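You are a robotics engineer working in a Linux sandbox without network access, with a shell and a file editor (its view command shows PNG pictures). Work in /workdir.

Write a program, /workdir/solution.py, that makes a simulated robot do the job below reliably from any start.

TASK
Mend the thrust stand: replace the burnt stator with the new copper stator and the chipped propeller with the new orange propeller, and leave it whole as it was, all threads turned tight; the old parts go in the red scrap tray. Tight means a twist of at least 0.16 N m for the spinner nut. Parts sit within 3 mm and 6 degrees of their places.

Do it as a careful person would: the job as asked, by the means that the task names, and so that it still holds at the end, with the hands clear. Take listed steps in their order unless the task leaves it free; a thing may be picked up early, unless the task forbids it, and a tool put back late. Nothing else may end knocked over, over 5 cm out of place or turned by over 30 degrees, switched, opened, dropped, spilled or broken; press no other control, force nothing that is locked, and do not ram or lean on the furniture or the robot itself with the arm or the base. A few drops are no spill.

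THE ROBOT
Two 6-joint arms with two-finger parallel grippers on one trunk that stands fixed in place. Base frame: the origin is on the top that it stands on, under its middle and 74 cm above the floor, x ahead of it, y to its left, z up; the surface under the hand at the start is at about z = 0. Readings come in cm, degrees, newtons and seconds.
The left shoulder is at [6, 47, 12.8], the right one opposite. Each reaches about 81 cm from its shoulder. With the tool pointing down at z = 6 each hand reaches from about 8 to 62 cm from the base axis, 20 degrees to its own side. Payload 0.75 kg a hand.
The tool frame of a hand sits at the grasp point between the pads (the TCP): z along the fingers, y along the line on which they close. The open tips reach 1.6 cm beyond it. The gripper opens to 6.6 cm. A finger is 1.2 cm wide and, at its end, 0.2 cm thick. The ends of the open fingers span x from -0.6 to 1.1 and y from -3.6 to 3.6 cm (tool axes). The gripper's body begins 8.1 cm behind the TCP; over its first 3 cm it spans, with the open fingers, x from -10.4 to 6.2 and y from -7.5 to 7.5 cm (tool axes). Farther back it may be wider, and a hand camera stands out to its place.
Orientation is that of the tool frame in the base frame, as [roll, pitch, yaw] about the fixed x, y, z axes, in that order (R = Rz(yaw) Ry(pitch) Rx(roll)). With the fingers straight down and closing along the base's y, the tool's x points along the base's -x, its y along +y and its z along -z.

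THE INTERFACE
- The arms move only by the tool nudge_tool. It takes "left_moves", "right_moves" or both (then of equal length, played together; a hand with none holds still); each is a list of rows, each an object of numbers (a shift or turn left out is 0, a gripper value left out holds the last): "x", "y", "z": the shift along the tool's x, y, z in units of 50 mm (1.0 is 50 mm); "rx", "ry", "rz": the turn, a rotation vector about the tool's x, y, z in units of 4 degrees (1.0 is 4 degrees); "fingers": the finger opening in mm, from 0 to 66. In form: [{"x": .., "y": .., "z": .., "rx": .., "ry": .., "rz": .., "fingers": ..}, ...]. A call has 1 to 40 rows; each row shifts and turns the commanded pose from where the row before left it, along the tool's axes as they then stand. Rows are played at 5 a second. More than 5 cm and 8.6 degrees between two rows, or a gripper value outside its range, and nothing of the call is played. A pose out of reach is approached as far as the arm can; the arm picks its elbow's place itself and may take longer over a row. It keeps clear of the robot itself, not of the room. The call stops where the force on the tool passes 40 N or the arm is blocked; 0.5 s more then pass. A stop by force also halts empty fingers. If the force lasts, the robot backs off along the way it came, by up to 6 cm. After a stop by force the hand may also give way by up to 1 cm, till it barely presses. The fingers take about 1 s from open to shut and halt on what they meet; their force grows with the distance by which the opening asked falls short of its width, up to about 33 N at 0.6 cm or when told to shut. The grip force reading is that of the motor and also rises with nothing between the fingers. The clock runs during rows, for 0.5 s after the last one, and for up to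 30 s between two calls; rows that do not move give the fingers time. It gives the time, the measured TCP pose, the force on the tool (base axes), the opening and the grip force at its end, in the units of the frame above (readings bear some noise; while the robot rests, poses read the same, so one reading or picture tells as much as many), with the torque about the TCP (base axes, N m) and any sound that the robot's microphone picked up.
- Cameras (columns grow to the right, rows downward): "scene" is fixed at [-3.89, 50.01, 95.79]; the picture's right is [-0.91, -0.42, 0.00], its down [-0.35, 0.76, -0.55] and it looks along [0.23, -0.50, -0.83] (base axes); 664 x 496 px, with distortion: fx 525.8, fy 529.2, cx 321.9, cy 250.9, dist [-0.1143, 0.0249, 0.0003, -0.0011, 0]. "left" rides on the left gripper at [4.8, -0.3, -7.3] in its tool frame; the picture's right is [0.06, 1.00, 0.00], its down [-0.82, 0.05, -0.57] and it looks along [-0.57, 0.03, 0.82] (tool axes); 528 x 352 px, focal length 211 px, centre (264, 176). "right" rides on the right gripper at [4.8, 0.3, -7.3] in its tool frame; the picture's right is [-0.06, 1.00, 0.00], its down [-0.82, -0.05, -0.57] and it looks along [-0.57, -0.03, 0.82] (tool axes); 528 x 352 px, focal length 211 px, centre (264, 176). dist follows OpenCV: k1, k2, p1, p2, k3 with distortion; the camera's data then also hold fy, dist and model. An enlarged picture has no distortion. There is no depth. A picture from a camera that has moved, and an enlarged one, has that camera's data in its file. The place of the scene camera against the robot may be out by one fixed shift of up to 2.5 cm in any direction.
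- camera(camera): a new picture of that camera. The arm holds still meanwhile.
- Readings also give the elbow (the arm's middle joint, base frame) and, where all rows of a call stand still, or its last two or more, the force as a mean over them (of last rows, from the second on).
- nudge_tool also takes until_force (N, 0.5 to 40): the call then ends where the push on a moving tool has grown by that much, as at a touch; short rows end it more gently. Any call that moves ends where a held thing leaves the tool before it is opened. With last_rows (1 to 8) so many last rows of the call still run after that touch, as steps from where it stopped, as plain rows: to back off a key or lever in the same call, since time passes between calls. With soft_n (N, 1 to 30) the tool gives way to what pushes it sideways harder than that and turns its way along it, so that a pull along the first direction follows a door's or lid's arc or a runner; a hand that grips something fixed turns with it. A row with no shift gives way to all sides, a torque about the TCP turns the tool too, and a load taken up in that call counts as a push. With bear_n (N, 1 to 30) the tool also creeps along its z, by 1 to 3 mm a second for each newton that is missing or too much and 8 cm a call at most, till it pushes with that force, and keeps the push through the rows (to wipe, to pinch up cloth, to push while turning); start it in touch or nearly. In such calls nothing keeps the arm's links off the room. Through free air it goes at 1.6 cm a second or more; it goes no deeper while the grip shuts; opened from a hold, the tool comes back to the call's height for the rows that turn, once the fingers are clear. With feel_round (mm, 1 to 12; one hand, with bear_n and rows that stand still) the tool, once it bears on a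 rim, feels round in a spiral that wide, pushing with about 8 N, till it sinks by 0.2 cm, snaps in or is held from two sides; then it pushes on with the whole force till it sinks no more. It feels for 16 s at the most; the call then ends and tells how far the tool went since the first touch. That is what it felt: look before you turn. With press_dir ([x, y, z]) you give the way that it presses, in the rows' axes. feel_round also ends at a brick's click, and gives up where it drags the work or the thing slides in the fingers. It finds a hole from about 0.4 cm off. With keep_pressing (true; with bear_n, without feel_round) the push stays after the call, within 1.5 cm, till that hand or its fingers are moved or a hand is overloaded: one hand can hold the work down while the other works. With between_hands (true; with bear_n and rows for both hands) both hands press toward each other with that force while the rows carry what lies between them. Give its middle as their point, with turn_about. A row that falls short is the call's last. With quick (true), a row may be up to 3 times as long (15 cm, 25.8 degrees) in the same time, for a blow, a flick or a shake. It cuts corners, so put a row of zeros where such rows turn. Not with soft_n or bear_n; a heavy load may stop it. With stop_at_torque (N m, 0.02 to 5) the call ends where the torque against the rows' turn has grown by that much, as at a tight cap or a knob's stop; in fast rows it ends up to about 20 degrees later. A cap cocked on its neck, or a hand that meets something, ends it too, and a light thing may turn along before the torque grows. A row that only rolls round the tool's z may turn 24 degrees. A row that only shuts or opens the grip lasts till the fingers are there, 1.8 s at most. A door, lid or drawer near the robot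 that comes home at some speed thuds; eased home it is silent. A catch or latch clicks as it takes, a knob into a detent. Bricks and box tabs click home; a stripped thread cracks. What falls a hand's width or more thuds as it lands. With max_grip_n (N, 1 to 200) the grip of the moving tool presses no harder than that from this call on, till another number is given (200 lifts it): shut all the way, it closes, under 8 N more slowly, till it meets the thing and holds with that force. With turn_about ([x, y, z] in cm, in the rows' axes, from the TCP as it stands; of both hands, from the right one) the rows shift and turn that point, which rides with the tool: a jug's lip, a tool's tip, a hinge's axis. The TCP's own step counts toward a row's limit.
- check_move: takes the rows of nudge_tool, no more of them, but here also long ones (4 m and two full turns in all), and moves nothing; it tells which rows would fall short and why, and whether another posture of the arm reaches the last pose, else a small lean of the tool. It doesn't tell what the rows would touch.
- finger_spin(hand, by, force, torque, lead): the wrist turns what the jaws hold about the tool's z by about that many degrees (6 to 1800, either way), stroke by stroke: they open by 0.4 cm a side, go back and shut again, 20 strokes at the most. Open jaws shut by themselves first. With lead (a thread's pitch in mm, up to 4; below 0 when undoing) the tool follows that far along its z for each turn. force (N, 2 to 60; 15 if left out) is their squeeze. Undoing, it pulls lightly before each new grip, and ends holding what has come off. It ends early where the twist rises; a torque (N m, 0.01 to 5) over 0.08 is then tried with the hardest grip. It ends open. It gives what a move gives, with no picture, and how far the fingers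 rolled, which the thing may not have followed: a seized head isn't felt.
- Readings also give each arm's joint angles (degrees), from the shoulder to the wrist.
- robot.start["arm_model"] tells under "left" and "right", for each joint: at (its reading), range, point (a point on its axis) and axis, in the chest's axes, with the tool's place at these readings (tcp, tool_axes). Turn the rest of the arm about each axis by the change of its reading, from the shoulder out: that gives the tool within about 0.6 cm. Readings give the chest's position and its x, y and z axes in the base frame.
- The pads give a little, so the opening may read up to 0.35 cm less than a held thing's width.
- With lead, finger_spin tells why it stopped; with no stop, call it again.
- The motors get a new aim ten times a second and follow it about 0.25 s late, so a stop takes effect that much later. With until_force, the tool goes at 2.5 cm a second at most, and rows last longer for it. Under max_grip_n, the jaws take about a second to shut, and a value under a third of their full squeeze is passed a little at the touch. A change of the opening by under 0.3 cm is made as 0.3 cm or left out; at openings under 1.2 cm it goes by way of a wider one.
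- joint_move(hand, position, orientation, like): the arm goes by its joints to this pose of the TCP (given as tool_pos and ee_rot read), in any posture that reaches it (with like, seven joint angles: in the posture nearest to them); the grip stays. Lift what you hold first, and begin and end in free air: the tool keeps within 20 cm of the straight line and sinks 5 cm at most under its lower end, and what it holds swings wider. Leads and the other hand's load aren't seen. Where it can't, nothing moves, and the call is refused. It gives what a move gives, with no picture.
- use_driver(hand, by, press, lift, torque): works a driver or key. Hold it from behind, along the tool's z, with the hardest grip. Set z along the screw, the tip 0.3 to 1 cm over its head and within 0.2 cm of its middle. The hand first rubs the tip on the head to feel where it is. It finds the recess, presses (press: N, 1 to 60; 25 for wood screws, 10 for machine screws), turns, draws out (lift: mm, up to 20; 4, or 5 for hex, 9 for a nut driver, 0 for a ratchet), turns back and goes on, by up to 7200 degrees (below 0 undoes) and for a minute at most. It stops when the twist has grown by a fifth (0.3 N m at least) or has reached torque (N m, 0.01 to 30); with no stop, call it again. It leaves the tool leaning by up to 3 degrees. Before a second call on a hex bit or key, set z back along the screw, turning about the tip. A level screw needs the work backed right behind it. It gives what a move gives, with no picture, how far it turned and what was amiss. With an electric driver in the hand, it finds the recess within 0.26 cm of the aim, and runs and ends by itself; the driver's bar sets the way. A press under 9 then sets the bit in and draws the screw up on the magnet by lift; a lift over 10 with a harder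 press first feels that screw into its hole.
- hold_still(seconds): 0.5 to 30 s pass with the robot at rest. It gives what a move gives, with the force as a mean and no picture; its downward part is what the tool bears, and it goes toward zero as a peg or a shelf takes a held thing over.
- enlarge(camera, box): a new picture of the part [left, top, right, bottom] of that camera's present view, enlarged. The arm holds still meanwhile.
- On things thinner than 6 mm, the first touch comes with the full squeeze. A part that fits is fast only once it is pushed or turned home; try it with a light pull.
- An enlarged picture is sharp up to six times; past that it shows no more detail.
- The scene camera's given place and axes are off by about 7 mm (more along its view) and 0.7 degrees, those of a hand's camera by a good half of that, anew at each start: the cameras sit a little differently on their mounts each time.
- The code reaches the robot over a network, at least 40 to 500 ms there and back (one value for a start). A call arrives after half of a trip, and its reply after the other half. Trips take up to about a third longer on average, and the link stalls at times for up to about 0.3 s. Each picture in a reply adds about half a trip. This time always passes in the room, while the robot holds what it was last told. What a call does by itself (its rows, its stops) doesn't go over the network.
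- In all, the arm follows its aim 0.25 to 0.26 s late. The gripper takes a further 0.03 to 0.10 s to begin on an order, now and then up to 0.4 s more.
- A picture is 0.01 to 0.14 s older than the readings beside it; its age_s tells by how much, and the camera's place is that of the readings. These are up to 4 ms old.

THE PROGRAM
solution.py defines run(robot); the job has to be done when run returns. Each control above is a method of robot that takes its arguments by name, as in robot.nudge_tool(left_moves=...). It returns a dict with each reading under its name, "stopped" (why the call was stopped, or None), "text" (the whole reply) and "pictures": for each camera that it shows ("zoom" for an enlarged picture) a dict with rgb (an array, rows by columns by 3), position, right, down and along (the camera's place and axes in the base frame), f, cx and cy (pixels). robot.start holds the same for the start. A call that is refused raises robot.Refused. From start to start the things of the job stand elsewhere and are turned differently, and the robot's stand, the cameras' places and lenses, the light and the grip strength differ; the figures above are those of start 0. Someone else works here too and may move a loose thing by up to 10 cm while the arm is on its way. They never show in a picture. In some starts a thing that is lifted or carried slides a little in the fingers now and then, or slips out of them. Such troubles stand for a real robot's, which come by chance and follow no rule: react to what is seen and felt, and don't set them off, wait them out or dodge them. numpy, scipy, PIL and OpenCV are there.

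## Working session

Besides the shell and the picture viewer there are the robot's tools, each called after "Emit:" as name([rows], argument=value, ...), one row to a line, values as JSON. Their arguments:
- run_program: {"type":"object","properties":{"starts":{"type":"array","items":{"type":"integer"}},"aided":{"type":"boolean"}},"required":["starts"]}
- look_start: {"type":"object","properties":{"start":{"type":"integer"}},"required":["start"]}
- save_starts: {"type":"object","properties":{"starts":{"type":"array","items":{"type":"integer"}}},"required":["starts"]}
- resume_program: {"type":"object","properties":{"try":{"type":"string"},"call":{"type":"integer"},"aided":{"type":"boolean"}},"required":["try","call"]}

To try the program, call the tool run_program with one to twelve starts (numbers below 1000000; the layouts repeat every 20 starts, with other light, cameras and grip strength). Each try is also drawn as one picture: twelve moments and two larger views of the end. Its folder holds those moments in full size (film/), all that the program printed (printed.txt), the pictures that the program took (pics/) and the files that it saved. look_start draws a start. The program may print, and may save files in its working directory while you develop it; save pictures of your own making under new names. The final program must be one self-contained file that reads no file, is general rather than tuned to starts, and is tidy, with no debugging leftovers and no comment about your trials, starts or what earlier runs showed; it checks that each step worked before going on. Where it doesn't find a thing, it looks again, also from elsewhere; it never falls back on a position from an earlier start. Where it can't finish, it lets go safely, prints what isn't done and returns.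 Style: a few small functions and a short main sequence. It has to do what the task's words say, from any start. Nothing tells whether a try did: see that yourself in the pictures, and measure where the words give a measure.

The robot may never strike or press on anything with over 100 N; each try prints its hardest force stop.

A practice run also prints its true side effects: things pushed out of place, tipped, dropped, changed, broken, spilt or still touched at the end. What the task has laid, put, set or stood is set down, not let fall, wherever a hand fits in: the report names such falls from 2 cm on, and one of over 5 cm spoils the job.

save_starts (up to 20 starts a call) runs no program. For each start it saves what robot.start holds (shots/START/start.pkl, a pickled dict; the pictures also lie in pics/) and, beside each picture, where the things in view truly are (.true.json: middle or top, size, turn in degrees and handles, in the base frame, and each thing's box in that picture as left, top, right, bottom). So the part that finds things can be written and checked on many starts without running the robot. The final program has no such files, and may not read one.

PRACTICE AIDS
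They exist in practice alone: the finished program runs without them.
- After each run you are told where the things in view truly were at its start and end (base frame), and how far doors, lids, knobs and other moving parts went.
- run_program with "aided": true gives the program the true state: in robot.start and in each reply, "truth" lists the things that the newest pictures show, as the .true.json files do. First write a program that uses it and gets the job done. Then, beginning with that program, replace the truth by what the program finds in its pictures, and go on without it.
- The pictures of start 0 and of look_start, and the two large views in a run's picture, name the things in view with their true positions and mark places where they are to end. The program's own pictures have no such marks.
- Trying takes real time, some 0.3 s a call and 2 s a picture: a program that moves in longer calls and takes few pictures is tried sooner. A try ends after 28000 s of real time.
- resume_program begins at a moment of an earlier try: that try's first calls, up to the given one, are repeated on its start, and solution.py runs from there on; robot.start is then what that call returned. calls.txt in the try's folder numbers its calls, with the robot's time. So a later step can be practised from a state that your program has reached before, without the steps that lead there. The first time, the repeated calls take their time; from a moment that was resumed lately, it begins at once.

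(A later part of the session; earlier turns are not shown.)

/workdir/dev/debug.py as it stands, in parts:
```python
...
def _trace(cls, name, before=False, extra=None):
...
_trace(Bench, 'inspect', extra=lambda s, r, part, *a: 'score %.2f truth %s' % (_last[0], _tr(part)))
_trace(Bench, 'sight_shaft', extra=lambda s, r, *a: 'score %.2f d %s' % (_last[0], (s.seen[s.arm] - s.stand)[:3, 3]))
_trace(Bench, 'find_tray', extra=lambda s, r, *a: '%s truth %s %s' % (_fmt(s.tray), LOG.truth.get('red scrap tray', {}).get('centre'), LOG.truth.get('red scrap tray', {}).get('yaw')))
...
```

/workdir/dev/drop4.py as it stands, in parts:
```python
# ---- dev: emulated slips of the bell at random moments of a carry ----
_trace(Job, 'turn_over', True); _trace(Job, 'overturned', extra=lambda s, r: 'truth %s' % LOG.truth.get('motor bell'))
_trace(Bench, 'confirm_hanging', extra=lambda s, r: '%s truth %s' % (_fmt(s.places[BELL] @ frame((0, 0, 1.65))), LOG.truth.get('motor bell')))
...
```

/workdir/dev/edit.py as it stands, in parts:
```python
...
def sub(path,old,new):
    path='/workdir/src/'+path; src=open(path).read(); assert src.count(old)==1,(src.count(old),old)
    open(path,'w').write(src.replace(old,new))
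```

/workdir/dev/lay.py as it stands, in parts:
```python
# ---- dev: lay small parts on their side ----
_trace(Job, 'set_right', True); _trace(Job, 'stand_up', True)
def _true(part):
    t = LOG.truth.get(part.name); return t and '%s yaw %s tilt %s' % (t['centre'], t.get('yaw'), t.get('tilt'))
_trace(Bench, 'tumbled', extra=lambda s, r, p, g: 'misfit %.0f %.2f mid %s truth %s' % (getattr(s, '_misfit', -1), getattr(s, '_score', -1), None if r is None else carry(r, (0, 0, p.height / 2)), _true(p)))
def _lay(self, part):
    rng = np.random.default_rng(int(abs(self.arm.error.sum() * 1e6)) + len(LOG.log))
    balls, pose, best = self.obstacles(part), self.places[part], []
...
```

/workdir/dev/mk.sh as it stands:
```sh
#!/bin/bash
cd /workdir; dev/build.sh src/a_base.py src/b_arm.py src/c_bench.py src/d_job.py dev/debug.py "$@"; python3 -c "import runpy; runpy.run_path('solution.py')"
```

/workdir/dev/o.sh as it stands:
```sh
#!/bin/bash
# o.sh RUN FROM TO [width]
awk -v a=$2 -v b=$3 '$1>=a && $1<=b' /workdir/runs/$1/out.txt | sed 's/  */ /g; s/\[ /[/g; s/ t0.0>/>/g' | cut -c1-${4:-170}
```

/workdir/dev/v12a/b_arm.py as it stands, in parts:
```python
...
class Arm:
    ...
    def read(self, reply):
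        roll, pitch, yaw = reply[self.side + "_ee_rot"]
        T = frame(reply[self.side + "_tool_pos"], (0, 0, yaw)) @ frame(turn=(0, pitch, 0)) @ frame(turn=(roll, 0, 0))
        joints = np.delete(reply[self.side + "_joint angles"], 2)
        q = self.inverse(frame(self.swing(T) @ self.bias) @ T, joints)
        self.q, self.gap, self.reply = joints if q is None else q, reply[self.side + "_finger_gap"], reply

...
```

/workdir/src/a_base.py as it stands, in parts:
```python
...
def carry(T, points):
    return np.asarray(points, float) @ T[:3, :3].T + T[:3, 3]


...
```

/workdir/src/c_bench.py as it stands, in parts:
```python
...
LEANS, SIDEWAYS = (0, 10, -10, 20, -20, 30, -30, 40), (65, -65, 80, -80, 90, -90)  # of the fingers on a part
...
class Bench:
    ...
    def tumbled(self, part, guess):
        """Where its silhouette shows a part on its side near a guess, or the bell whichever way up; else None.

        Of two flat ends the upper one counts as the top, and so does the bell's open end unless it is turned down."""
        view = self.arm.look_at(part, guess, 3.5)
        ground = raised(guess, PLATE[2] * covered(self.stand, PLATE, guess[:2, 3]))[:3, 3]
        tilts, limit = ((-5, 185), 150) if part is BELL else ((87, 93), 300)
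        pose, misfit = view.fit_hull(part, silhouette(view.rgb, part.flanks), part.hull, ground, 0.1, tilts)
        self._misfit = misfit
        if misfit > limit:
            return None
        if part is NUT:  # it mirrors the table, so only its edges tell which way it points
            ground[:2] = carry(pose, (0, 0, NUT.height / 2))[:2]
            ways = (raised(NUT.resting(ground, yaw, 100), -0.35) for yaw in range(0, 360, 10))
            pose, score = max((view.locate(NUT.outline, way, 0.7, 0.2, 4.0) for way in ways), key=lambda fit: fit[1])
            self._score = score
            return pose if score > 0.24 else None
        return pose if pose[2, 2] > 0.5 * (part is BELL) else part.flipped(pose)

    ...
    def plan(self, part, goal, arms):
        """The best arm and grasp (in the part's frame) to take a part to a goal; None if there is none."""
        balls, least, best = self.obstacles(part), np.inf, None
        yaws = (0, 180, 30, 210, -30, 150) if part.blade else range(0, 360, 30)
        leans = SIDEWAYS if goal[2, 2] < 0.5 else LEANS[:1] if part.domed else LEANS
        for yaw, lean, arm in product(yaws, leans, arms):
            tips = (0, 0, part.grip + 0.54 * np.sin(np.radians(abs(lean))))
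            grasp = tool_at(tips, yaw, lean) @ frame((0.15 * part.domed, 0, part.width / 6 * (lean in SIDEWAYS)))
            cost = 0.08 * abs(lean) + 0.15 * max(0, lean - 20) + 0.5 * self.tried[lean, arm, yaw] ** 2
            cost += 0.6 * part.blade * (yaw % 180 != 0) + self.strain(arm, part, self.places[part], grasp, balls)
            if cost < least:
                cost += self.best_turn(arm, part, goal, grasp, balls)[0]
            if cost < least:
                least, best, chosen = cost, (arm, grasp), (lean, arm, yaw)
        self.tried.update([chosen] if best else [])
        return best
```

Emit:
run_program(starts=[220,221,222,224,225,226,227,229,232,234], aided=true)

```text
start 220: the program ran to its end; ended at 1571 s after 833 calls; force stops 0; side effects: none; picture: runs/052_start220/film.png
truly, at the start (base frame, cm): new copper stator middle [15.0, -18.6, 1.2], turned 33.0 degrees; motor bell middle [30.0, -8.0, 8.5], turned -90.0 degrees; knurled drive hub middle [30.0, -8.0, 10.7], turned -90.0 degrees; new orange propeller middle [32.9, -29.7, 0.6], turned -126.0 degrees; red prop washer middle [30.0, -8.0, 12.8], turned -90.0 degrees; spinner nut middle [30.0, -8.0, 14.9], turned -90.0 degrees; burnt stator middle [30.0, -8.0, 7.8], turned -90.0 degrees; chipped propeller middle [30.0, -8.0, 11.9], turned -90.0 degrees; red scrap tray top [38.4, 26.3, 0.4], turned -89.0 degrees; red scrap tray middle [38.4, 26.3, 1.5], turned -89.0 degrees; thrust stand leaflet middle [60.5, -1.8, 13.3], turned -87.0 degrees
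truly, at the end (base frame, cm): new copper stator middle [30.0, -8.0, 7.8], turned 150.0 degrees; motor bell middle [5.5, -18.2, 1.7], turned -89.0 degrees; knurled drive hub middle [36.9, -35.8, 0.6], turned -71.0 degrees; new orange propeller middle [32.9, -29.7, 0.6], turned -126.0 degrees; red prop washer middle [25.1, -26.5, 0.4], turned -119.0 degrees; spinner nut middle [16.9, -9.2, 1.7], turned -77.0 degrees; burnt stator middle [40.7, 27.0, 1.6], turned -129.0 degrees; chipped propeller middle [35.1, 27.0, 1.0], turned -89.0 degrees; red scrap tray top [38.4, 26.3, 0.4], turned -89.0 degrees; red scrap tray middle [38.4, 26.3, 1.5], turned -89.0 degrees
Trying again: emulated
CASE spinner nut ok in 246 calls from 192
Trying again: emulated
CASE red prop washer ok in 40 calls from 460
CASE knurled drive hub FAILED the knurled drive hub has been moved
   [call 589 nudge_tool stopped: stopped in row 2 (right hand): the held thing left the tool; the commanded pose is now the measured one]
Trying again: the burnt stator has slipped from the fingers
Trying again: emulated
CASE burnt stator ok in 84 calls from 638
Trying again: emulated
CASE new copper stator ok in 83 calls from 749
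Stopped: end of test
Not done: mount the new copper stator; mount the motor bell; mount the knurled drive hub; mount the new orange propeller; mount the red prop washer; mount the spinner nut

start 221: the program ran to its end; ended at 1066 s after 597 calls; force stops 0; side effects: none; picture: runs/052_start221/film.png
truly, at the start (base frame, cm): new copper stator middle [41.4, -34.5, 1.2], turned -23.0 degrees; motor bell middle [35.0, -3.0, 8.5], turned -90.0 degrees; knurled drive hub middle [35.0, -3.0, 10.7], turned -90.0 degrees; new orange propeller middle [16.7, -20.3, 0.6], turned -155.0 degrees; red prop washer middle [35.0, -3.0, 12.8], turned -90.0 degrees; spinner nut middle [35.0, -3.0, 14.9], turned -90.0 degrees; burnt stator middle [35.0, -3.0, 7.8], turned -90.0 degrees; chipped propeller middle [35.0, -3.0, 11.9], turned -90.0 degrees; red scrap tray top [30.3, 27.8, 0.4], turned -89.0 degrees; red scrap tray middle [30.3, 27.8, 1.5], turned -89.0 degrees
truly, at the end (base frame, cm): 
Trying again: emulated
CASE spinner nut ok in 71 calls from 178
Trying again: emulated
CASE red prop washer ok in 37 calls from 272
Trying again: emulated
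CASE knurled drive hub ok in 39 calls from 357
Trying again: emulated
CASE burnt stator ok in 38 calls from 441
Trying again: emulated
CASE new copper stator ok in 94 calls from 502
Stopped: end of test
Not done: mount the new copper stator; mount the motor bell; mount the knurled drive hub; mount the new orange propeller; mount the red prop washer; mount the spinner nut

start 222: the program ran to its end; ended at 1191 s after 673 calls; force stops 0; side effects: none; picture: runs/052_start222/film.png
truly, at the start (base frame, cm): new copper stator middle [24.6, -16.5, 1.2], turned -163.0 degrees; motor bell middle [25.0, 2.0, 8.5], turned -90.0 degrees; knurled drive hub middle [25.0, 2.0, 10.7], turned -90.0 degrees; new orange propeller middle [27.2, -30.2, 0.6], turned 174.0 degrees; red prop washer middle [25.0, 2.0, 12.8], turned -90.0 degrees; spinner nut middle [25.0, 2.0, 14.9], turned -90.0 degrees; burnt stator middle [25.0, 2.0, 7.8], turned -90.0 degrees; chipped propeller middle [25.0, 2.0, 11.9], turned -90.0 degrees; red scrap tray top [30.5, 29.5, 0.4], turned -91.0 degrees; red scrap tray middle [30.5, 29.5, 1.5], turned -91.0 degrees; thrust stand leaflet middle [54.7, -8.5, 13.3], turned -88.0 degrees
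truly, at the end (base frame, cm): 
Trying again: emulated
CASE spinner nut ok in 36 calls from 170
Trying again: emulated
Trying again: the red prop washer has been moved
CASE red prop washer ok in 59 calls from 228
Trying again: emulated
CASE knurled drive hub ok in 42 calls from 338
Trying again: emulated
CASE burnt stator ok in 82 calls from 458
Trying again: emulated
CASE new copper stator ok in 113 calls from 559
Stopped: end of test
Not done: mount the new copper stator; mount the motor bell; mount the knurled drive hub; mount the new orange propeller; mount the red prop washer; mount the spinner nut

start 224: the program ran to its end; ended at 1252 s after 647 calls; force stops 0; side effects: none; picture: runs/052_start224/film.png
truly, at the start (base frame, cm): new copper stator middle [22.1, -26.0, 1.2], turned 6.0 degrees; motor bell middle [10.0, -8.0, 8.5], turned -90.0 degrees; knurled drive hub middle [10.0, -8.0, 10.7], turned -90.0 degrees; new orange propeller middle [-7.6, -16.7, 0.6], turned 159.0 degrees; red prop washer middle [10.0, -8.0, 12.8], turned -90.0 degrees; spinner nut middle [10.0, -8.0, 14.9], turned -90.0 degrees; chipped propeller middle [10.0, -8.0, 11.9], turned -90.0 degrees; thrust stand leaflet middle [40.9, -7.1, 13.3], turned -91.0 degrees; red scrap tray middle [17.4, 22.1, 1.5], turned -79.0 degrees
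truly, at the end (base frame, cm): 
Trying again: emulated
CASE spinner nut ok in 39 calls from 197
CASE red prop washer FAILED the red prop washer has been moved
Trying again: emulated
CASE knurled drive hub ok in 75 calls from 356
Trying again: emulated
CASE burnt stator ok in 40 calls from 498
Trying again: emulated
CASE new copper stator ok in 82 calls from 561
Stopped: end of test
Not done: mount the new copper stator; mount the motor bell; mount the knurled drive hub; mount the new orange propeller; mount the red prop washer; mount the spinner nut

start 225: the program ran to its end; ended at 1129 s after 638 calls; force stops 0; side effects: none; picture: runs/052_start225/film.png
truly, at the start (base frame, cm): new copper stator middle [16.3, -36.5, 1.2], turned -48.0 degrees; motor bell middle [30.0, -8.0, 8.5], turned -90.0 degrees; knurled drive hub middle [30.0, -8.0, 10.7], turned -90.0 degrees; new orange propeller middle [29.2, -25.9, 0.6], turned 162.0 degrees; red prop washer middle [30.0, -8.0, 12.8], turned -90.0 degrees; spinner nut middle [30.0, -8.0, 14.9], turned -90.0 degrees; burnt stator middle [30.0, -8.0, 7.8], turned -90.0 degrees; chipped propeller middle [30.0, -8.0, 11.9], turned -90.0 degrees; red scrap tray top [36.0, 22.4, 0.4], turned -90.0 degrees; thrust stand leaflet middle [58.0, -9.7, 13.3], turned -96.0 degrees; red scrap tray middle [36.0, 22.4, 1.5], turned -90.0 degrees
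truly, at the end (base frame, cm): new copper stator middle [30.0, -8.0, 7.8], turned 30.0 degrees; motor bell middle [3.4, -19.1, 1.7], turned -90.0 degrees; knurled drive hub middle [29.0, -34.7, 0.6], turned -114.0 degrees; new orange propeller middle [29.2, -25.9, 0.6], turned 162.0 degrees; red prop washer middle [11.8, -19.6, 0.4], turned -90.0 degrees; spinner nut middle [16.5, -11.6, 1.7], turned 35.0 degrees; burnt stator middle [38.4, 21.9, 1.6], turned -29.0 degrees; chipped propeller middle [33.1, 22.3, 1.0], turned -88.0 degrees; red scrap tray top [36.0, 22.4, 0.4], turned -90.0 degrees; red scrap tray middle [36.0, 22.4, 1.5], turned -90.0 degrees; thrust stand leaflet middle [58.0, -9.7, 13.3], turned -96.0 degrees
Trying again: emulated
CASE spinner nut ok in 38 calls from 168
Trying again: emulated
CASE red prop washer ok in 40 calls from 232
Trying again: emulated
CASE knurled drive hub ok in 74 calls from 344
Trying again: emulated
CASE burnt stator ok in 77 calls from 482
Trying again: emulated
CASE new copper stator ok in 78 calls from 559
Stopped: end of test
Not done: mount the new copper stator; mount the motor bell; mount the knurled drive hub; mount the new orange propeller; mount the red prop washer; mount the spinner nut

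start 226: the program ran to its end; ended at 1305 s after 592 calls; force stops 0; side effects: none; picture: runs/052_start226/film.png
truly, at the start (base frame, cm): new copper stator middle [48.3, -30.6, 1.2], turned 60.0 degrees; motor bell middle [30.0, 2.0, 8.5], turned -90.0 degrees; knurled drive hub middle [30.0, 2.0, 10.7], turned -90.0 degrees; new orange propeller middle [41.8, -8.7, 0.6], turned 69.0 degrees; red prop washer middle [30.0, 2.0, 12.8], turned -90.0 degrees; spinner nut middle [30.0, 2.0, 14.9], turned -90.0 degrees; burnt stator middle [30.0, 2.0, 7.8], turned -90.0 degrees; chipped propeller middle [30.0, 2.0, 11.9], turned -90.0 degrees; red scrap tray top [31.5, 33.8, 0.4], turned -110.0 degrees; red scrap tray middle [31.5, 33.8, 1.5], turned -110.0 degrees; thrust stand leaflet middle [62.6, -2.8, 13.3], turned -91.0 degrees
truly, at the end (base frame, cm): new copper stator middle [30.0, 2.0, 7.8], turned 31.0 degrees; motor bell middle [4.1, 18.5, 1.7], turned -92.0 degrees; knurled drive hub middle [16.8, 2.0, 0.6], turned -92.0 degrees; new orange propeller middle [41.8, -8.7, 0.6], turned 69.0 degrees; red prop washer middle [12.9, 19.2, 0.4], turned -91.0 degrees; spinner nut middle [15.9, 10.6, 1.7], turned -155.0 degrees; burnt stator middle [28.8, 34.5, 1.6], turned -22.0 degrees; chipped propeller middle [33.9, 32.6, 1.0], turned -111.0 degrees; red scrap tray top [31.5, 33.8, 0.4], turned -110.0 degrees; red scrap tray middle [31.5, 33.8, 1.5], turned -110.0 degrees
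CASE spinner nut FAILED the spinner nut has been moved
Trying again: emulated
CASE red prop washer ok in 37 calls from 200
Trying again: emulated
CASE knurled drive hub ok in 37 calls from 289
Trying again: emulated
CASE burnt stator ok in 75 calls from 399
Trying again: emulated
CASE new copper stator ok in 95 calls from 496
Stopped: end of test
Not done: mount the new copper stator; mount the motor bell; mount the knurled drive hub; mount the new orange propeller; mount the red prop washer; mount the spinner nut

start 227: the program ran to its end; ended at 1365 s after 722 calls; force stops 0; side effects: none; picture: runs/052_start227/film.png
truly, at the start (base frame, cm): new copper stator middle [14.3, -24.5, 1.2], turned 68.0 degrees; motor bell middle [35.0, -8.0, 8.5], turned -90.0 degrees; knurled drive hub middle [35.0, -8.0, 10.7], turned -90.0 degrees; new orange propeller middle [44.9, -20.8, 0.6], turned 80.0 degrees; red prop washer middle [35.0, -8.0, 12.8], turned -90.0 degrees; spinner nut middle [35.0, -8.0, 14.9], turned -90.0 degrees; burnt stator middle [35.0, -8.0, 7.8], turned -90.0 degrees; chipped propeller middle [35.0, -8.0, 11.9], turned -90.0 degrees; red scrap tray top [35.3, 26.2, 0.4], turned -89.0 degrees; red scrap tray middle [35.3, 26.2, 1.5], turned -89.0 degrees
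truly, at the end (base frame, cm): 
Trying again: emulated
CASE spinner nut ok in 77 calls from 178
Trying again: emulated
CASE red prop washer ok in 38 calls from 280
Trying again: emulated
CASE knurled drive hub ok in 77 calls from 390
Trying again: emulated
CASE burnt stator ok in 70 calls from 541
Trying again: emulated
CASE new copper stator ok in 87 calls from 634
Stopped: end of test
Not done: mount the new copper stator; mount the motor bell; mount the knurled drive hub; mount the new orange propeller; mount the red prop washer; mount the spinner nut

start 229: the program ran to its end; ended at 1109 s after 604 calls; force stops 0; side effects: none; picture: runs/052_start229/film.png
truly, at the start (base frame, cm): new copper stator middle [29.5, -27.5, 1.2], turned -164.0 degrees; motor bell middle [30.0, -8.0, 8.5], turned -90.0 degrees; knurled drive hub middle [30.0, -8.0, 10.7], turned -90.0 degrees; new orange propeller middle [40.7, -47.4, 0.6], turned -25.0 degrees; red prop washer middle [30.0, -8.0, 12.8], turned -90.0 degrees; spinner nut middle [30.0, -8.0, 14.9], turned -90.0 degrees; burnt stator middle [30.0, -8.0, 7.8], turned -90.0 degrees; chipped propeller middle [30.0, -8.0, 11.9], turned -90.0 degrees; red scrap tray top [33.7, 27.4, 0.4], turned -85.0 degrees; thrust stand leaflet middle [51.4, -16.7, 13.3], turned -102.0 degrees; red scrap tray middle [33.7, 27.4, 1.5], turned -85.0 degrees
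truly, at the end (base frame, cm): 
Trying again: emulated
CASE spinner nut ok in 40 calls from 156
Trying again: emulated
CASE red prop washer ok in 36 calls from 220
Trying again: emulated
CASE knurled drive hub ok in 71 calls from 327
Trying again: emulated
CASE burnt stator ok in 44 calls from 453
Trying again: emulated
CASE new copper stator ok in 80 calls from 521
Stopped: end of test
Not done: mount the new copper stator; mount the motor bell; mount the knurled drive hub; mount the new orange propeller; mount the red prop washer; mount the spinner nut

start 232: the program ran to its end; ended at 945 s after 534 calls; force stops 0; side effects: none; picture: runs/052_start232/film.png
truly, at the start (base frame, cm): new copper stator middle [49.0, -5.1, 1.2], turned 56.0 degrees; motor bell middle [35.0, 2.0, 8.5], turned -90.0 degrees; knurled drive hub middle [35.0, 2.0, 10.7], turned -90.0 degrees; new orange propeller middle [23.6, -17.2, 0.6], turned -65.0 degrees; red prop washer middle [35.0, 2.0, 12.8], turned -90.0 degrees; spinner nut middle [35.0, 2.0, 14.9], turned -90.0 degrees; burnt stator middle [35.0, 2.0, 7.8], turned -90.0 degrees; chipped propeller middle [35.0, 2.0, 11.9], turned -90.0 degrees; red scrap tray top [38.8, 32.3, 0.4], turned -71.0 degrees; red scrap tray middle [38.8, 32.3, 1.5], turned -71.0 degrees; thrust stand leaflet middle [67.9, 6.1, 13.3], turned -82.0 degrees
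truly, at the end (base frame, cm): new copper stator middle [35.1, 2.0, 7.8], turned 60.0 degrees; motor bell middle [54.8, 39.9, 1.7], turned -30.0 degrees; knurled drive hub middle [14.5, 20.3, 0.6], turned -97.0 degrees; new orange propeller middle [23.6, -17.2, 0.6], turned -65.0 degrees; red prop washer middle [19.7, 8.9, 0.4], turned 7.0 degrees; spinner nut middle [21.3, 1.9, 1.7], turned 154.0 degrees; burnt stator middle [40.7, 32.8, 1.6], turned -158.0 degrees; chipped propeller middle [35.6, 31.0, 1.0], turned -69.0 degrees; red scrap tray top [38.8, 32.3, 0.4], turned -71.0 degrees; red scrap tray middle [38.8, 32.3, 1.5], turned -71.0 degrees
Trying again: emulated
CASE spinner nut ok in 40 calls from 166
CASE red prop washer FAILED the fingers have missed the red prop washer
CASE knurled drive hub FAILED the knurled drive hub has been moved
Trying again: emulated
CASE burnt stator ok in 69 calls from 388
Trying again: emulated
CASE new copper stator ok in 76 calls from 457
Stopped: end of test
Not done: mount the new copper stator; mount the motor bell; mount the knurled drive hub; mount the new orange propeller; mount the red prop washer; mount the spinner nut

start 234: the program ran to its end; ended at 1242 s after 753 calls; force stops 0; side effects: none; picture: runs/052_start234/film.png
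truly, at the start (base frame, cm): new copper stator middle [25.3, -18.8, 1.2], turned 27.0 degrees; motor bell middle [30.0, -3.0, 8.5], turned -90.0 degrees; knurled drive hub middle [30.0, -3.0, 10.7], turned -90.0 degrees; new orange propeller middle [20.1, -41.0, 0.6], turned 73.0 degrees; red prop washer middle [30.0, -3.0, 12.8], turned -90.0 degrees; spinner nut middle [30.0, -3.0, 14.9], turned -90.0 degrees; burnt stator middle [30.0, -3.0, 7.8], turned -90.0 degrees; chipped propeller middle [30.0, -3.0, 11.9], turned -90.0 degrees; red scrap tray top [38.1, 28.9, 0.4], turned -86.0 degrees; red scrap tray middle [38.1, 28.9, 1.5], turned -86.0 degrees; thrust stand leaflet middle [59.0, -14.7, 13.3], turned -79.0 degrees
truly, at the end (base frame, cm): new copper stator middle [30.0, -3.1, 7.8], turned 30.0 degrees; motor bell middle [31.4, -29.8, 1.7], turned -89.0 degrees; knurled drive hub middle [15.5, -20.1, 0.6], turned 67.0 degrees; new orange propeller middle [20.1, -41.0, 0.6], turned 73.0 degrees; red prop washer middle [35.7, -21.5, 0.4], turned -61.0 degrees; spinner nut middle [16.3, -11.7, 1.7], turned 23.0 degrees; burnt stator middle [40.1, 28.8, 1.6], turned -72.0 degrees; chipped propeller middle [34.6, 28.6, 1.0], turned -86.0 degrees; red scrap tray top [38.1, 28.9, 0.4], turned -86.0 degrees; red scrap tray middle [38.1, 28.9, 1.5], turned -86.0 degrees; thrust stand leaflet middle [59.0, -14.7, 13.3], turned -79.0 degrees
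Trying again: emulated
CASE spinner nut ok in 110 calls from 167
Trying again: emulated
CASE red prop washer ok in 40 calls from 298
Trying again: emulated
CASE knurled drive hub ok in 78 calls from 416
Trying again: emulated
CASE burnt stator ok in 86 calls from 559
Trying again: emulated
CASE new copper stator ok in 86 calls from 666
Stopped: end of test
Not done: mount the new copper stator; mount the motor bell; mount the knurled drive hub; mount the new orange propeller; mount the red prop washer; mount the spinner nut
```

```bash
cd /workdir; for r in 220 224 226 232; do grep -B2 -A0 "! shut_on\|None score.*tilt 0$" runs/052_start$r/out.txt | grep -A3 -B0 "" | grep -E "1.200 -> None|0.500 -> None|shut_on" | sed 's/  */ /g' | cut -c1-170 | head -4; echo; done; dev/o.sh 052_start220 205 440 170 | grep -E "tumbled|plan|shut_on|stand_up|settle|0.700|1.400|1.200|0.500" | head -60
```

```text
 554 inspect knurled drive hub <[ 42.79 -31.03 -0.32] 0.0 t0.0> 1.200 -> None score 0.05 truth [ 36.90 -35.80 0.00] yaw -71.0 tilt 0

 272 inspect red prop washer <[ 30.52 -41.98 0.05] 0.0 t0.0> 1.200 -> None score 0.04 truth [ 37.20 -36.60 0.05] yaw -91.0 tilt 0

 178 inspect spinner nut <[ 17.90 10.87 0.20] 0.0 t0.0> 0.500 -> None score 0.37 truth [ 15.90 10.60 0.00] yaw -155.0 tilt 0

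 242 ! shut_on Lost('the fingers have missed the red prop washer')
 303 inspect knurled drive hub <[22.96 18.41 -0.15] 0.0 t0.0> 1.200 -> None score 0.03 truth [ 17.70 19.80 0.00] yaw -97.0 tilt 0

 208 tumbled spinner nut <[17.50 -9.50 0.00] 0.0> -> <[17.73 -10.61 1.83] 100.1 t73.4> misfit 227 0.41 mid [17.43 -9.01 1.35] truth [16.3, -9.2, 1.2] yaw -6.0 tilt 108
 208 plan spinner nut <[17.73 -10.61 1.83] 100.1 t73.4> (left, right) -> (left, <[-1.18 0.00 0.89] 180.0 t90.0>) 
 214 inspect spinner nut <[17.73 -10.61 1.83] 100.1 t73.4> 1.200 -> <[17.64 -11.15 1.61] 100.1 t72.3> score 0.45 truth [16.30 -9.20 -0.50] yaw -6.0 tilt 108
 216 inspect spinner nut <[17.64 -11.15 1.61] 100.1 t72.3> 0.500 -> <[17.59 -11.18 1.61] 100.1 t72.8> score 0.43 truth [16.30 -9.20 -0.50] yaw -6.0 tilt 108
 225 settle <[17.40 -10.00 2.48] -81.4 t17.2> -> None miss [-0.05 0.01 -0.06] tilt 0.5 F [-0.1, -0.4, -2.4]
 226 shut_on spinner nut -> None at <[17.46 -10.42 0.89] -82.0 t17.7> gap 2.67 F [2.4, -8.3, 0.7] M 0.01
 228 inspect spinner nut <[17.64 -11.48 4.22] 100.0 t71.7> 0.700 0.900 1.500 -> <[17.57 -11.36 4.31] 100.1 t72.3> score 0.43 truth [16.20 -9.40 2.20] yaw -7.0 tilt 108
 228 > stand_up t=
 233 settle <[17.78 -4.29 2.50] 120.5 t40.0> 0.200 0.500 -> None miss [0.05 -0.07 0.08] tilt 0.3 F [0.4, -2.1, 2.3]
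 254 tumbled spinner nut <[20.00 -5.00 0.00] 0.0> -> <[19.16 -4.10 0.78] -50.4 t82.2> misfit 115 0.53 mid [20.30 -5.34 0.55] truth [19.0, -5.6, 1.3] yaw -140.0 tilt 100
 254 plan spinner nut <[19.16 -4.10 0.78] -50.4 t82.2> (left, right) -> (right, <[-1.18 0.00 0.89] 180.0 t90.0>) 
 258 inspect spinner nut <[19.16 -4.10 0.78] -50.4 t82.2> 1.200 -> <[19.00 -4.18 1.61] -49.6 t79.6> score 0.44 truth [19.00 -5.60 -0.40] yaw -140.0 tilt 100
 260 inspect spinner nut <[19.00 -4.18 1.61] -49.6 t79.6> 0.500 -> <[18.98 -4.16 1.55] -49.6 t79.5> score 0.47 truth [19.00 -5.60 -0.40] yaw -140.0 tilt 100
 270 settle <[19.71 -4.97 2.55] 132.5 t10.5> -> None miss [-0.11 -0.05 -0.15] tilt 0.5 F [-0.6, -0.5, -4.6]
 271 shut_on spinner nut -> None at <[19.64 -4.85 0.93] 132.4 t10.8> gap 2.53 F [1.4, 4.1, 0.5] M 0.02
 273 inspect spinner nut <[18.99 -4.02 3.81] -52.4 t79.0> 0.700 0.900 1.500 -> <[18.89 -4.00 3.71] -52.0 t78.2> score 0.40 truth [18.90 -5.40 1.70] yaw -140.0 tilt 100
 273 > stand_up t=
 278 settle <[16.82 -9.69 2.66] -150.1 t40.0> 0.200 0.500 -> None miss [0.05 -0.01 -0.09] tilt 0.2 F [1.2, 1.6, 2.0]
 297 tumbled spinner nut <[20.00 -8.00 0.00] 0.0> -> <[18.15 -7.82 1.09] 20.4 t81.3> misfit 167 0.45 mid [19.79 -7.41 0.83] truth [18.6, -7.6, 1.3] yaw -72.0 tilt 100
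 297 plan spinner nut <[18.15 -7.82 1.09] 20.4 t81.3> (left, right) -> (right, <[-1.18 0.00 0.89] 180.0 t90.0>) 
 301 inspect spinner nut <[18.15 -7.82 1.09] 20.4 t81.3> 1.200 -> <[18.02 -7.84 1.54] 19.6 t80.1> score 0.43 truth [18.60 -7.60 -0.40] yaw -72.0 tilt 100
 303 inspect spinner nut <[18.02 -7.84 1.54] 19.6 t80.1> 0.500 -> <[17.91 -7.87 1.50] 19.1 t79.2> score 0.45 truth [18.60 -7.60 -0.40] yaw -72.0 tilt 100
 304 settle <[18.97 -7.60 2.49] -166.8 t10.8> -> None miss [-0.04 -0.03 -0.02] tilt 0.3 F [-3.0, -6.2, 0.3]
 305 shut_on spinner nut -> None at <[18.92 -7.55 0.79] -166.8 t10.8> gap 2.55 F [-0.3, -1.2, 1.8] M 0.0
 307 inspect spinner nut <[17.91 -7.84 3.18] 16.8 t78.4> 0.700 0.900 1.500 -> <[17.80 -7.87 3.13] 16.7 t78.1> score 0.42 truth [18.50 -7.60 1.30] yaw -73.0 tilt 100
 307 > stand_up t=
 312 settle <[16.82 -9.71 2.74] -149.9 t40.0> 0.200 0.500 -> None miss [0.01 -0.05 -0.02] tilt 0.2 F [-0.2, 1.4, 2.3]
 331 tumbled spinner nut <[20.00 -9.00 0.00] 0.0> -> <[19.32 -9.19 0.69] 40.1 t80.3> misfit 146 0.47 mid [20.75 -8.31 0.41] truth [19.5, -8.6, 1.3] yaw -54.0 tilt 100
 331 plan spinner nut <[19.32 -9.19 0.69] 40.1 t80.3> (left, right) -> (left, <[-1.18 0.00 0.89] 180.0 t90.0>) 
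 337 inspect spinner nut <[19.32 -9.19 0.69] 40.1 t80.3> 1.200 -> <[19.10 -9.68 1.36] 39.9 t80.1> score 0.45 truth [19.50 -8.60 -0.40] yaw -54.0 tilt 100
 339 inspect spinner nut <[19.10 -9.68 1.36] 39.9 t80.1> 0.500 -> <[19.11 -9.71 1.39] 39.8 t80.0> score 0.46 truth [19.50 -8.60 -0.40] yaw -54.0 tilt 100
 345 settle <[20.02 -9.13 2.40] -148.8 t10.1> -> None miss [0.01 0.08 0.02] tilt 0.6 F [-0.5, 3.1, -2.4]
 346 shut_on spinner nut -> None at <[19.86 -9.34 0.83] -148.9 t10.3> gap 2.53 F [0.5, -1.9, -0.3] M 0.04
 348 inspect spinner nut <[18.93 -10.09 3.07] 40.3 t79.2> 0.700 0.900 1.500 -> <[19.10 -9.93 3.03] 41.2 t80.2> score 0.40 truth [19.50 -8.80 1.20] yaw -54.0 tilt 100
 348 > stand_up t=
 353 settle <[17.74 -4.16 2.52] 119.8 t40.0> 0.200 0.500 -> None miss [0.00 0.08 -0.00] tilt 0.1 F [0.4, 1.5, 4.8]
 374 tumbled spinner nut <[20.00 -6.00 0.00] 0.0> -> <[18.38 -4.98 1.68] -60.1 t81.0> misfit 127 0.49 mid [19.25 -6.42 1.42] truth [18.1, -6.5, 1.3] yaw -145.0 tilt 100
 374 plan spinner nut <[18.38 -4.98 1.68] -60.1 t81.0> (left, right) -> (right, <[-1.18 0.00 1.09] 180.0 t80.0>) 
 378 inspect spinner nut <[18.38 -4.98 1.68] -60.1 t81.0> 1.200 -> <[18.42 -4.91 1.52] -59.9 t79.6> score 0.43 truth [18.10 -6.50 -0.40] yaw -145.0 tilt 100
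 380 inspect spinner nut <[18.42 -4.91 1.52] -59.9 t79.6> 0.500 -> <[18.35 -4.94 1.59] -59.9 t78.9> score 0.54 truth [18.10 -6.50 -0.40] yaw -145.0 tilt 100
 390 settle <[19.02 -6.05 2.54] 121.5 t21.1> -> None miss [-0.06 -0.03 -0.06] tilt 0.3 F [1.4, 2.5, -4.2]
 391 shut_on spinner nut -> None at <[18.78 -5.73 0.94] 121.5 t21.4> gap 2.55 F [1.8, 3.9, -0.2] M 0.0
 393 inspect spinner nut <[18.32 -4.96 3.58] -59.5 t79.0> 0.700 0.900 1.500 -> <[18.31 -5.04 3.48] -59.4 t78.6> score 0.53 truth [18.10 -6.60 1.50] yaw -145.0 tilt 100
 393 > stand_up t=
 398 settle <[16.84 -9.68 2.59] -149.6 t40.0> 0.200 0.500 -> None miss [0.04 0.05 0.05] tilt 0.2 F [-0.8, 2.1, 2.4]
 415 plan spinner nut <[18.00 -9.00 0.00] 0.0> (left, right) -> (right, <[0.00 0.10 2.10] 90.0>) 
 419 inspect spinner nut <[17.19 -9.53 0.06] 0.0> 1.200 -> <[17.13 -9.45 -0.16] 0.0> score 0.48 truth [16.00 -9.70 0.00] yaw -78.0 tilt 0
 421 inspect spinner nut <[17.13 -9.45 -0.16] 0.0> 0.500 -> <[17.13 -9.48 -0.07] 0.0> score 0.51 truth [16.00 -9.70 0.00] yaw -78.0 tilt 0
 423 settle <[17.13 -9.38 2.03] 90.0> -> None miss [-0.07 -0.01 -0.01] tilt 0.4 F [1.7, 2.2, -2.8]
 424 shut_on spinner nut -> None at <[17.01 -9.66 0.44] 89.8 t0.2> gap 2.60 F [0.4, 1.8, 0.1] M -0.01
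 426 inspect spinner nut <[17.08 -9.53 1.95] 0.0 t0.5> 0.700 0.900 1.500 -> <[17.01 -9.49 1.98] 0.0 t0.4> score 0.58 truth [15.90 -9.70 2.10] yaw -77.0 tilt 0
 432 inspect spinner nut <[18.01 -8.71 4.14] 0.2 t0.2> 0.700 0.900 1.500 -> <[17.98 -8.73 4.10] 0.2 t0.4> score 0.60 truth [16.80 -8.90 4.20] yaw -77.0 tilt 1
 434 settle <[17.99 -8.94 2.19] 89.8 t0.8> 0.200 0.500 -> None miss [0.04 0.05 -0.08] tilt 0.4 F [0.9, 2.0, 2.9]
 437 inspect spinner nut <[18.00 -9.00 0.00] 0.0> 1.200 -> <[18.06 -8.98 -0.13] 0.0> score 0.49 truth [16.90 -9.20 0.00] yaw -77.0 tilt 0
 437 plan red prop washer <[26.00 -26.50 0.00] 0.0> (left, right) -> (right, <[-0.00 -0.53 1.88] -90.0 t10.0>) 
```

```bash
cd /workdir && python3 - <<'EOF'
import sys; sys.path.insert(0,'dev')
from edit import *
A,C,D='a_base.py','c_bench.py','d_job.py'
sub(C,"        leans = SIDEWAYS if goal[2, 2] < 0.5 else LEANS[:1] if part.domed else LEANS\n",
"        standing, lying = (LEANS[:1], SIDEWAYS[:4]) if part.domed else (LEANS, SIDEWAYS)\n")
sub(C,"product(yaws, leans, arms)","product(yaws, lying if goal[2, 2] < 0.5 else standing, arms)")
sub(C,"        self._misfit = misfit\n","")
sub(C,"            self._score = score\n","")
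a=open('dev/drop3.py').read().replace('lambda s, r:','lambda s, r, *a:')
b=open('dev/drop4.py').read().replace('lambda s, r:','lambda s, r, *a:').replace('_S','_B').replace('left=2','left=1')
b='\n'.join(l for l in b.split('\n') if not l.startswith("_trace(Job, 'turn_over'"))
c='''
_trace(Job, 'set_right', True); _trace(Job, 'stand_up', True)
def _true(part):
    t = LOG.truth.get(part.name); return t and '%s yaw %s tilt %s' % (t['centre'], t.get('yaw'), t.get('tilt'))
_trace(Bench, 'tumbled', extra=lambda s, r, p, g: 'mid %s truth %s' % (None if r is None else carry(r, (0, 0, p.height / 2)), _true(p)))
'''
open('dev/drop5.py','w').write(a+b+c)
EOF
cp -r src dev/v12b; dev/mk.sh dev/drop5.py
```

```text
(no output)
```

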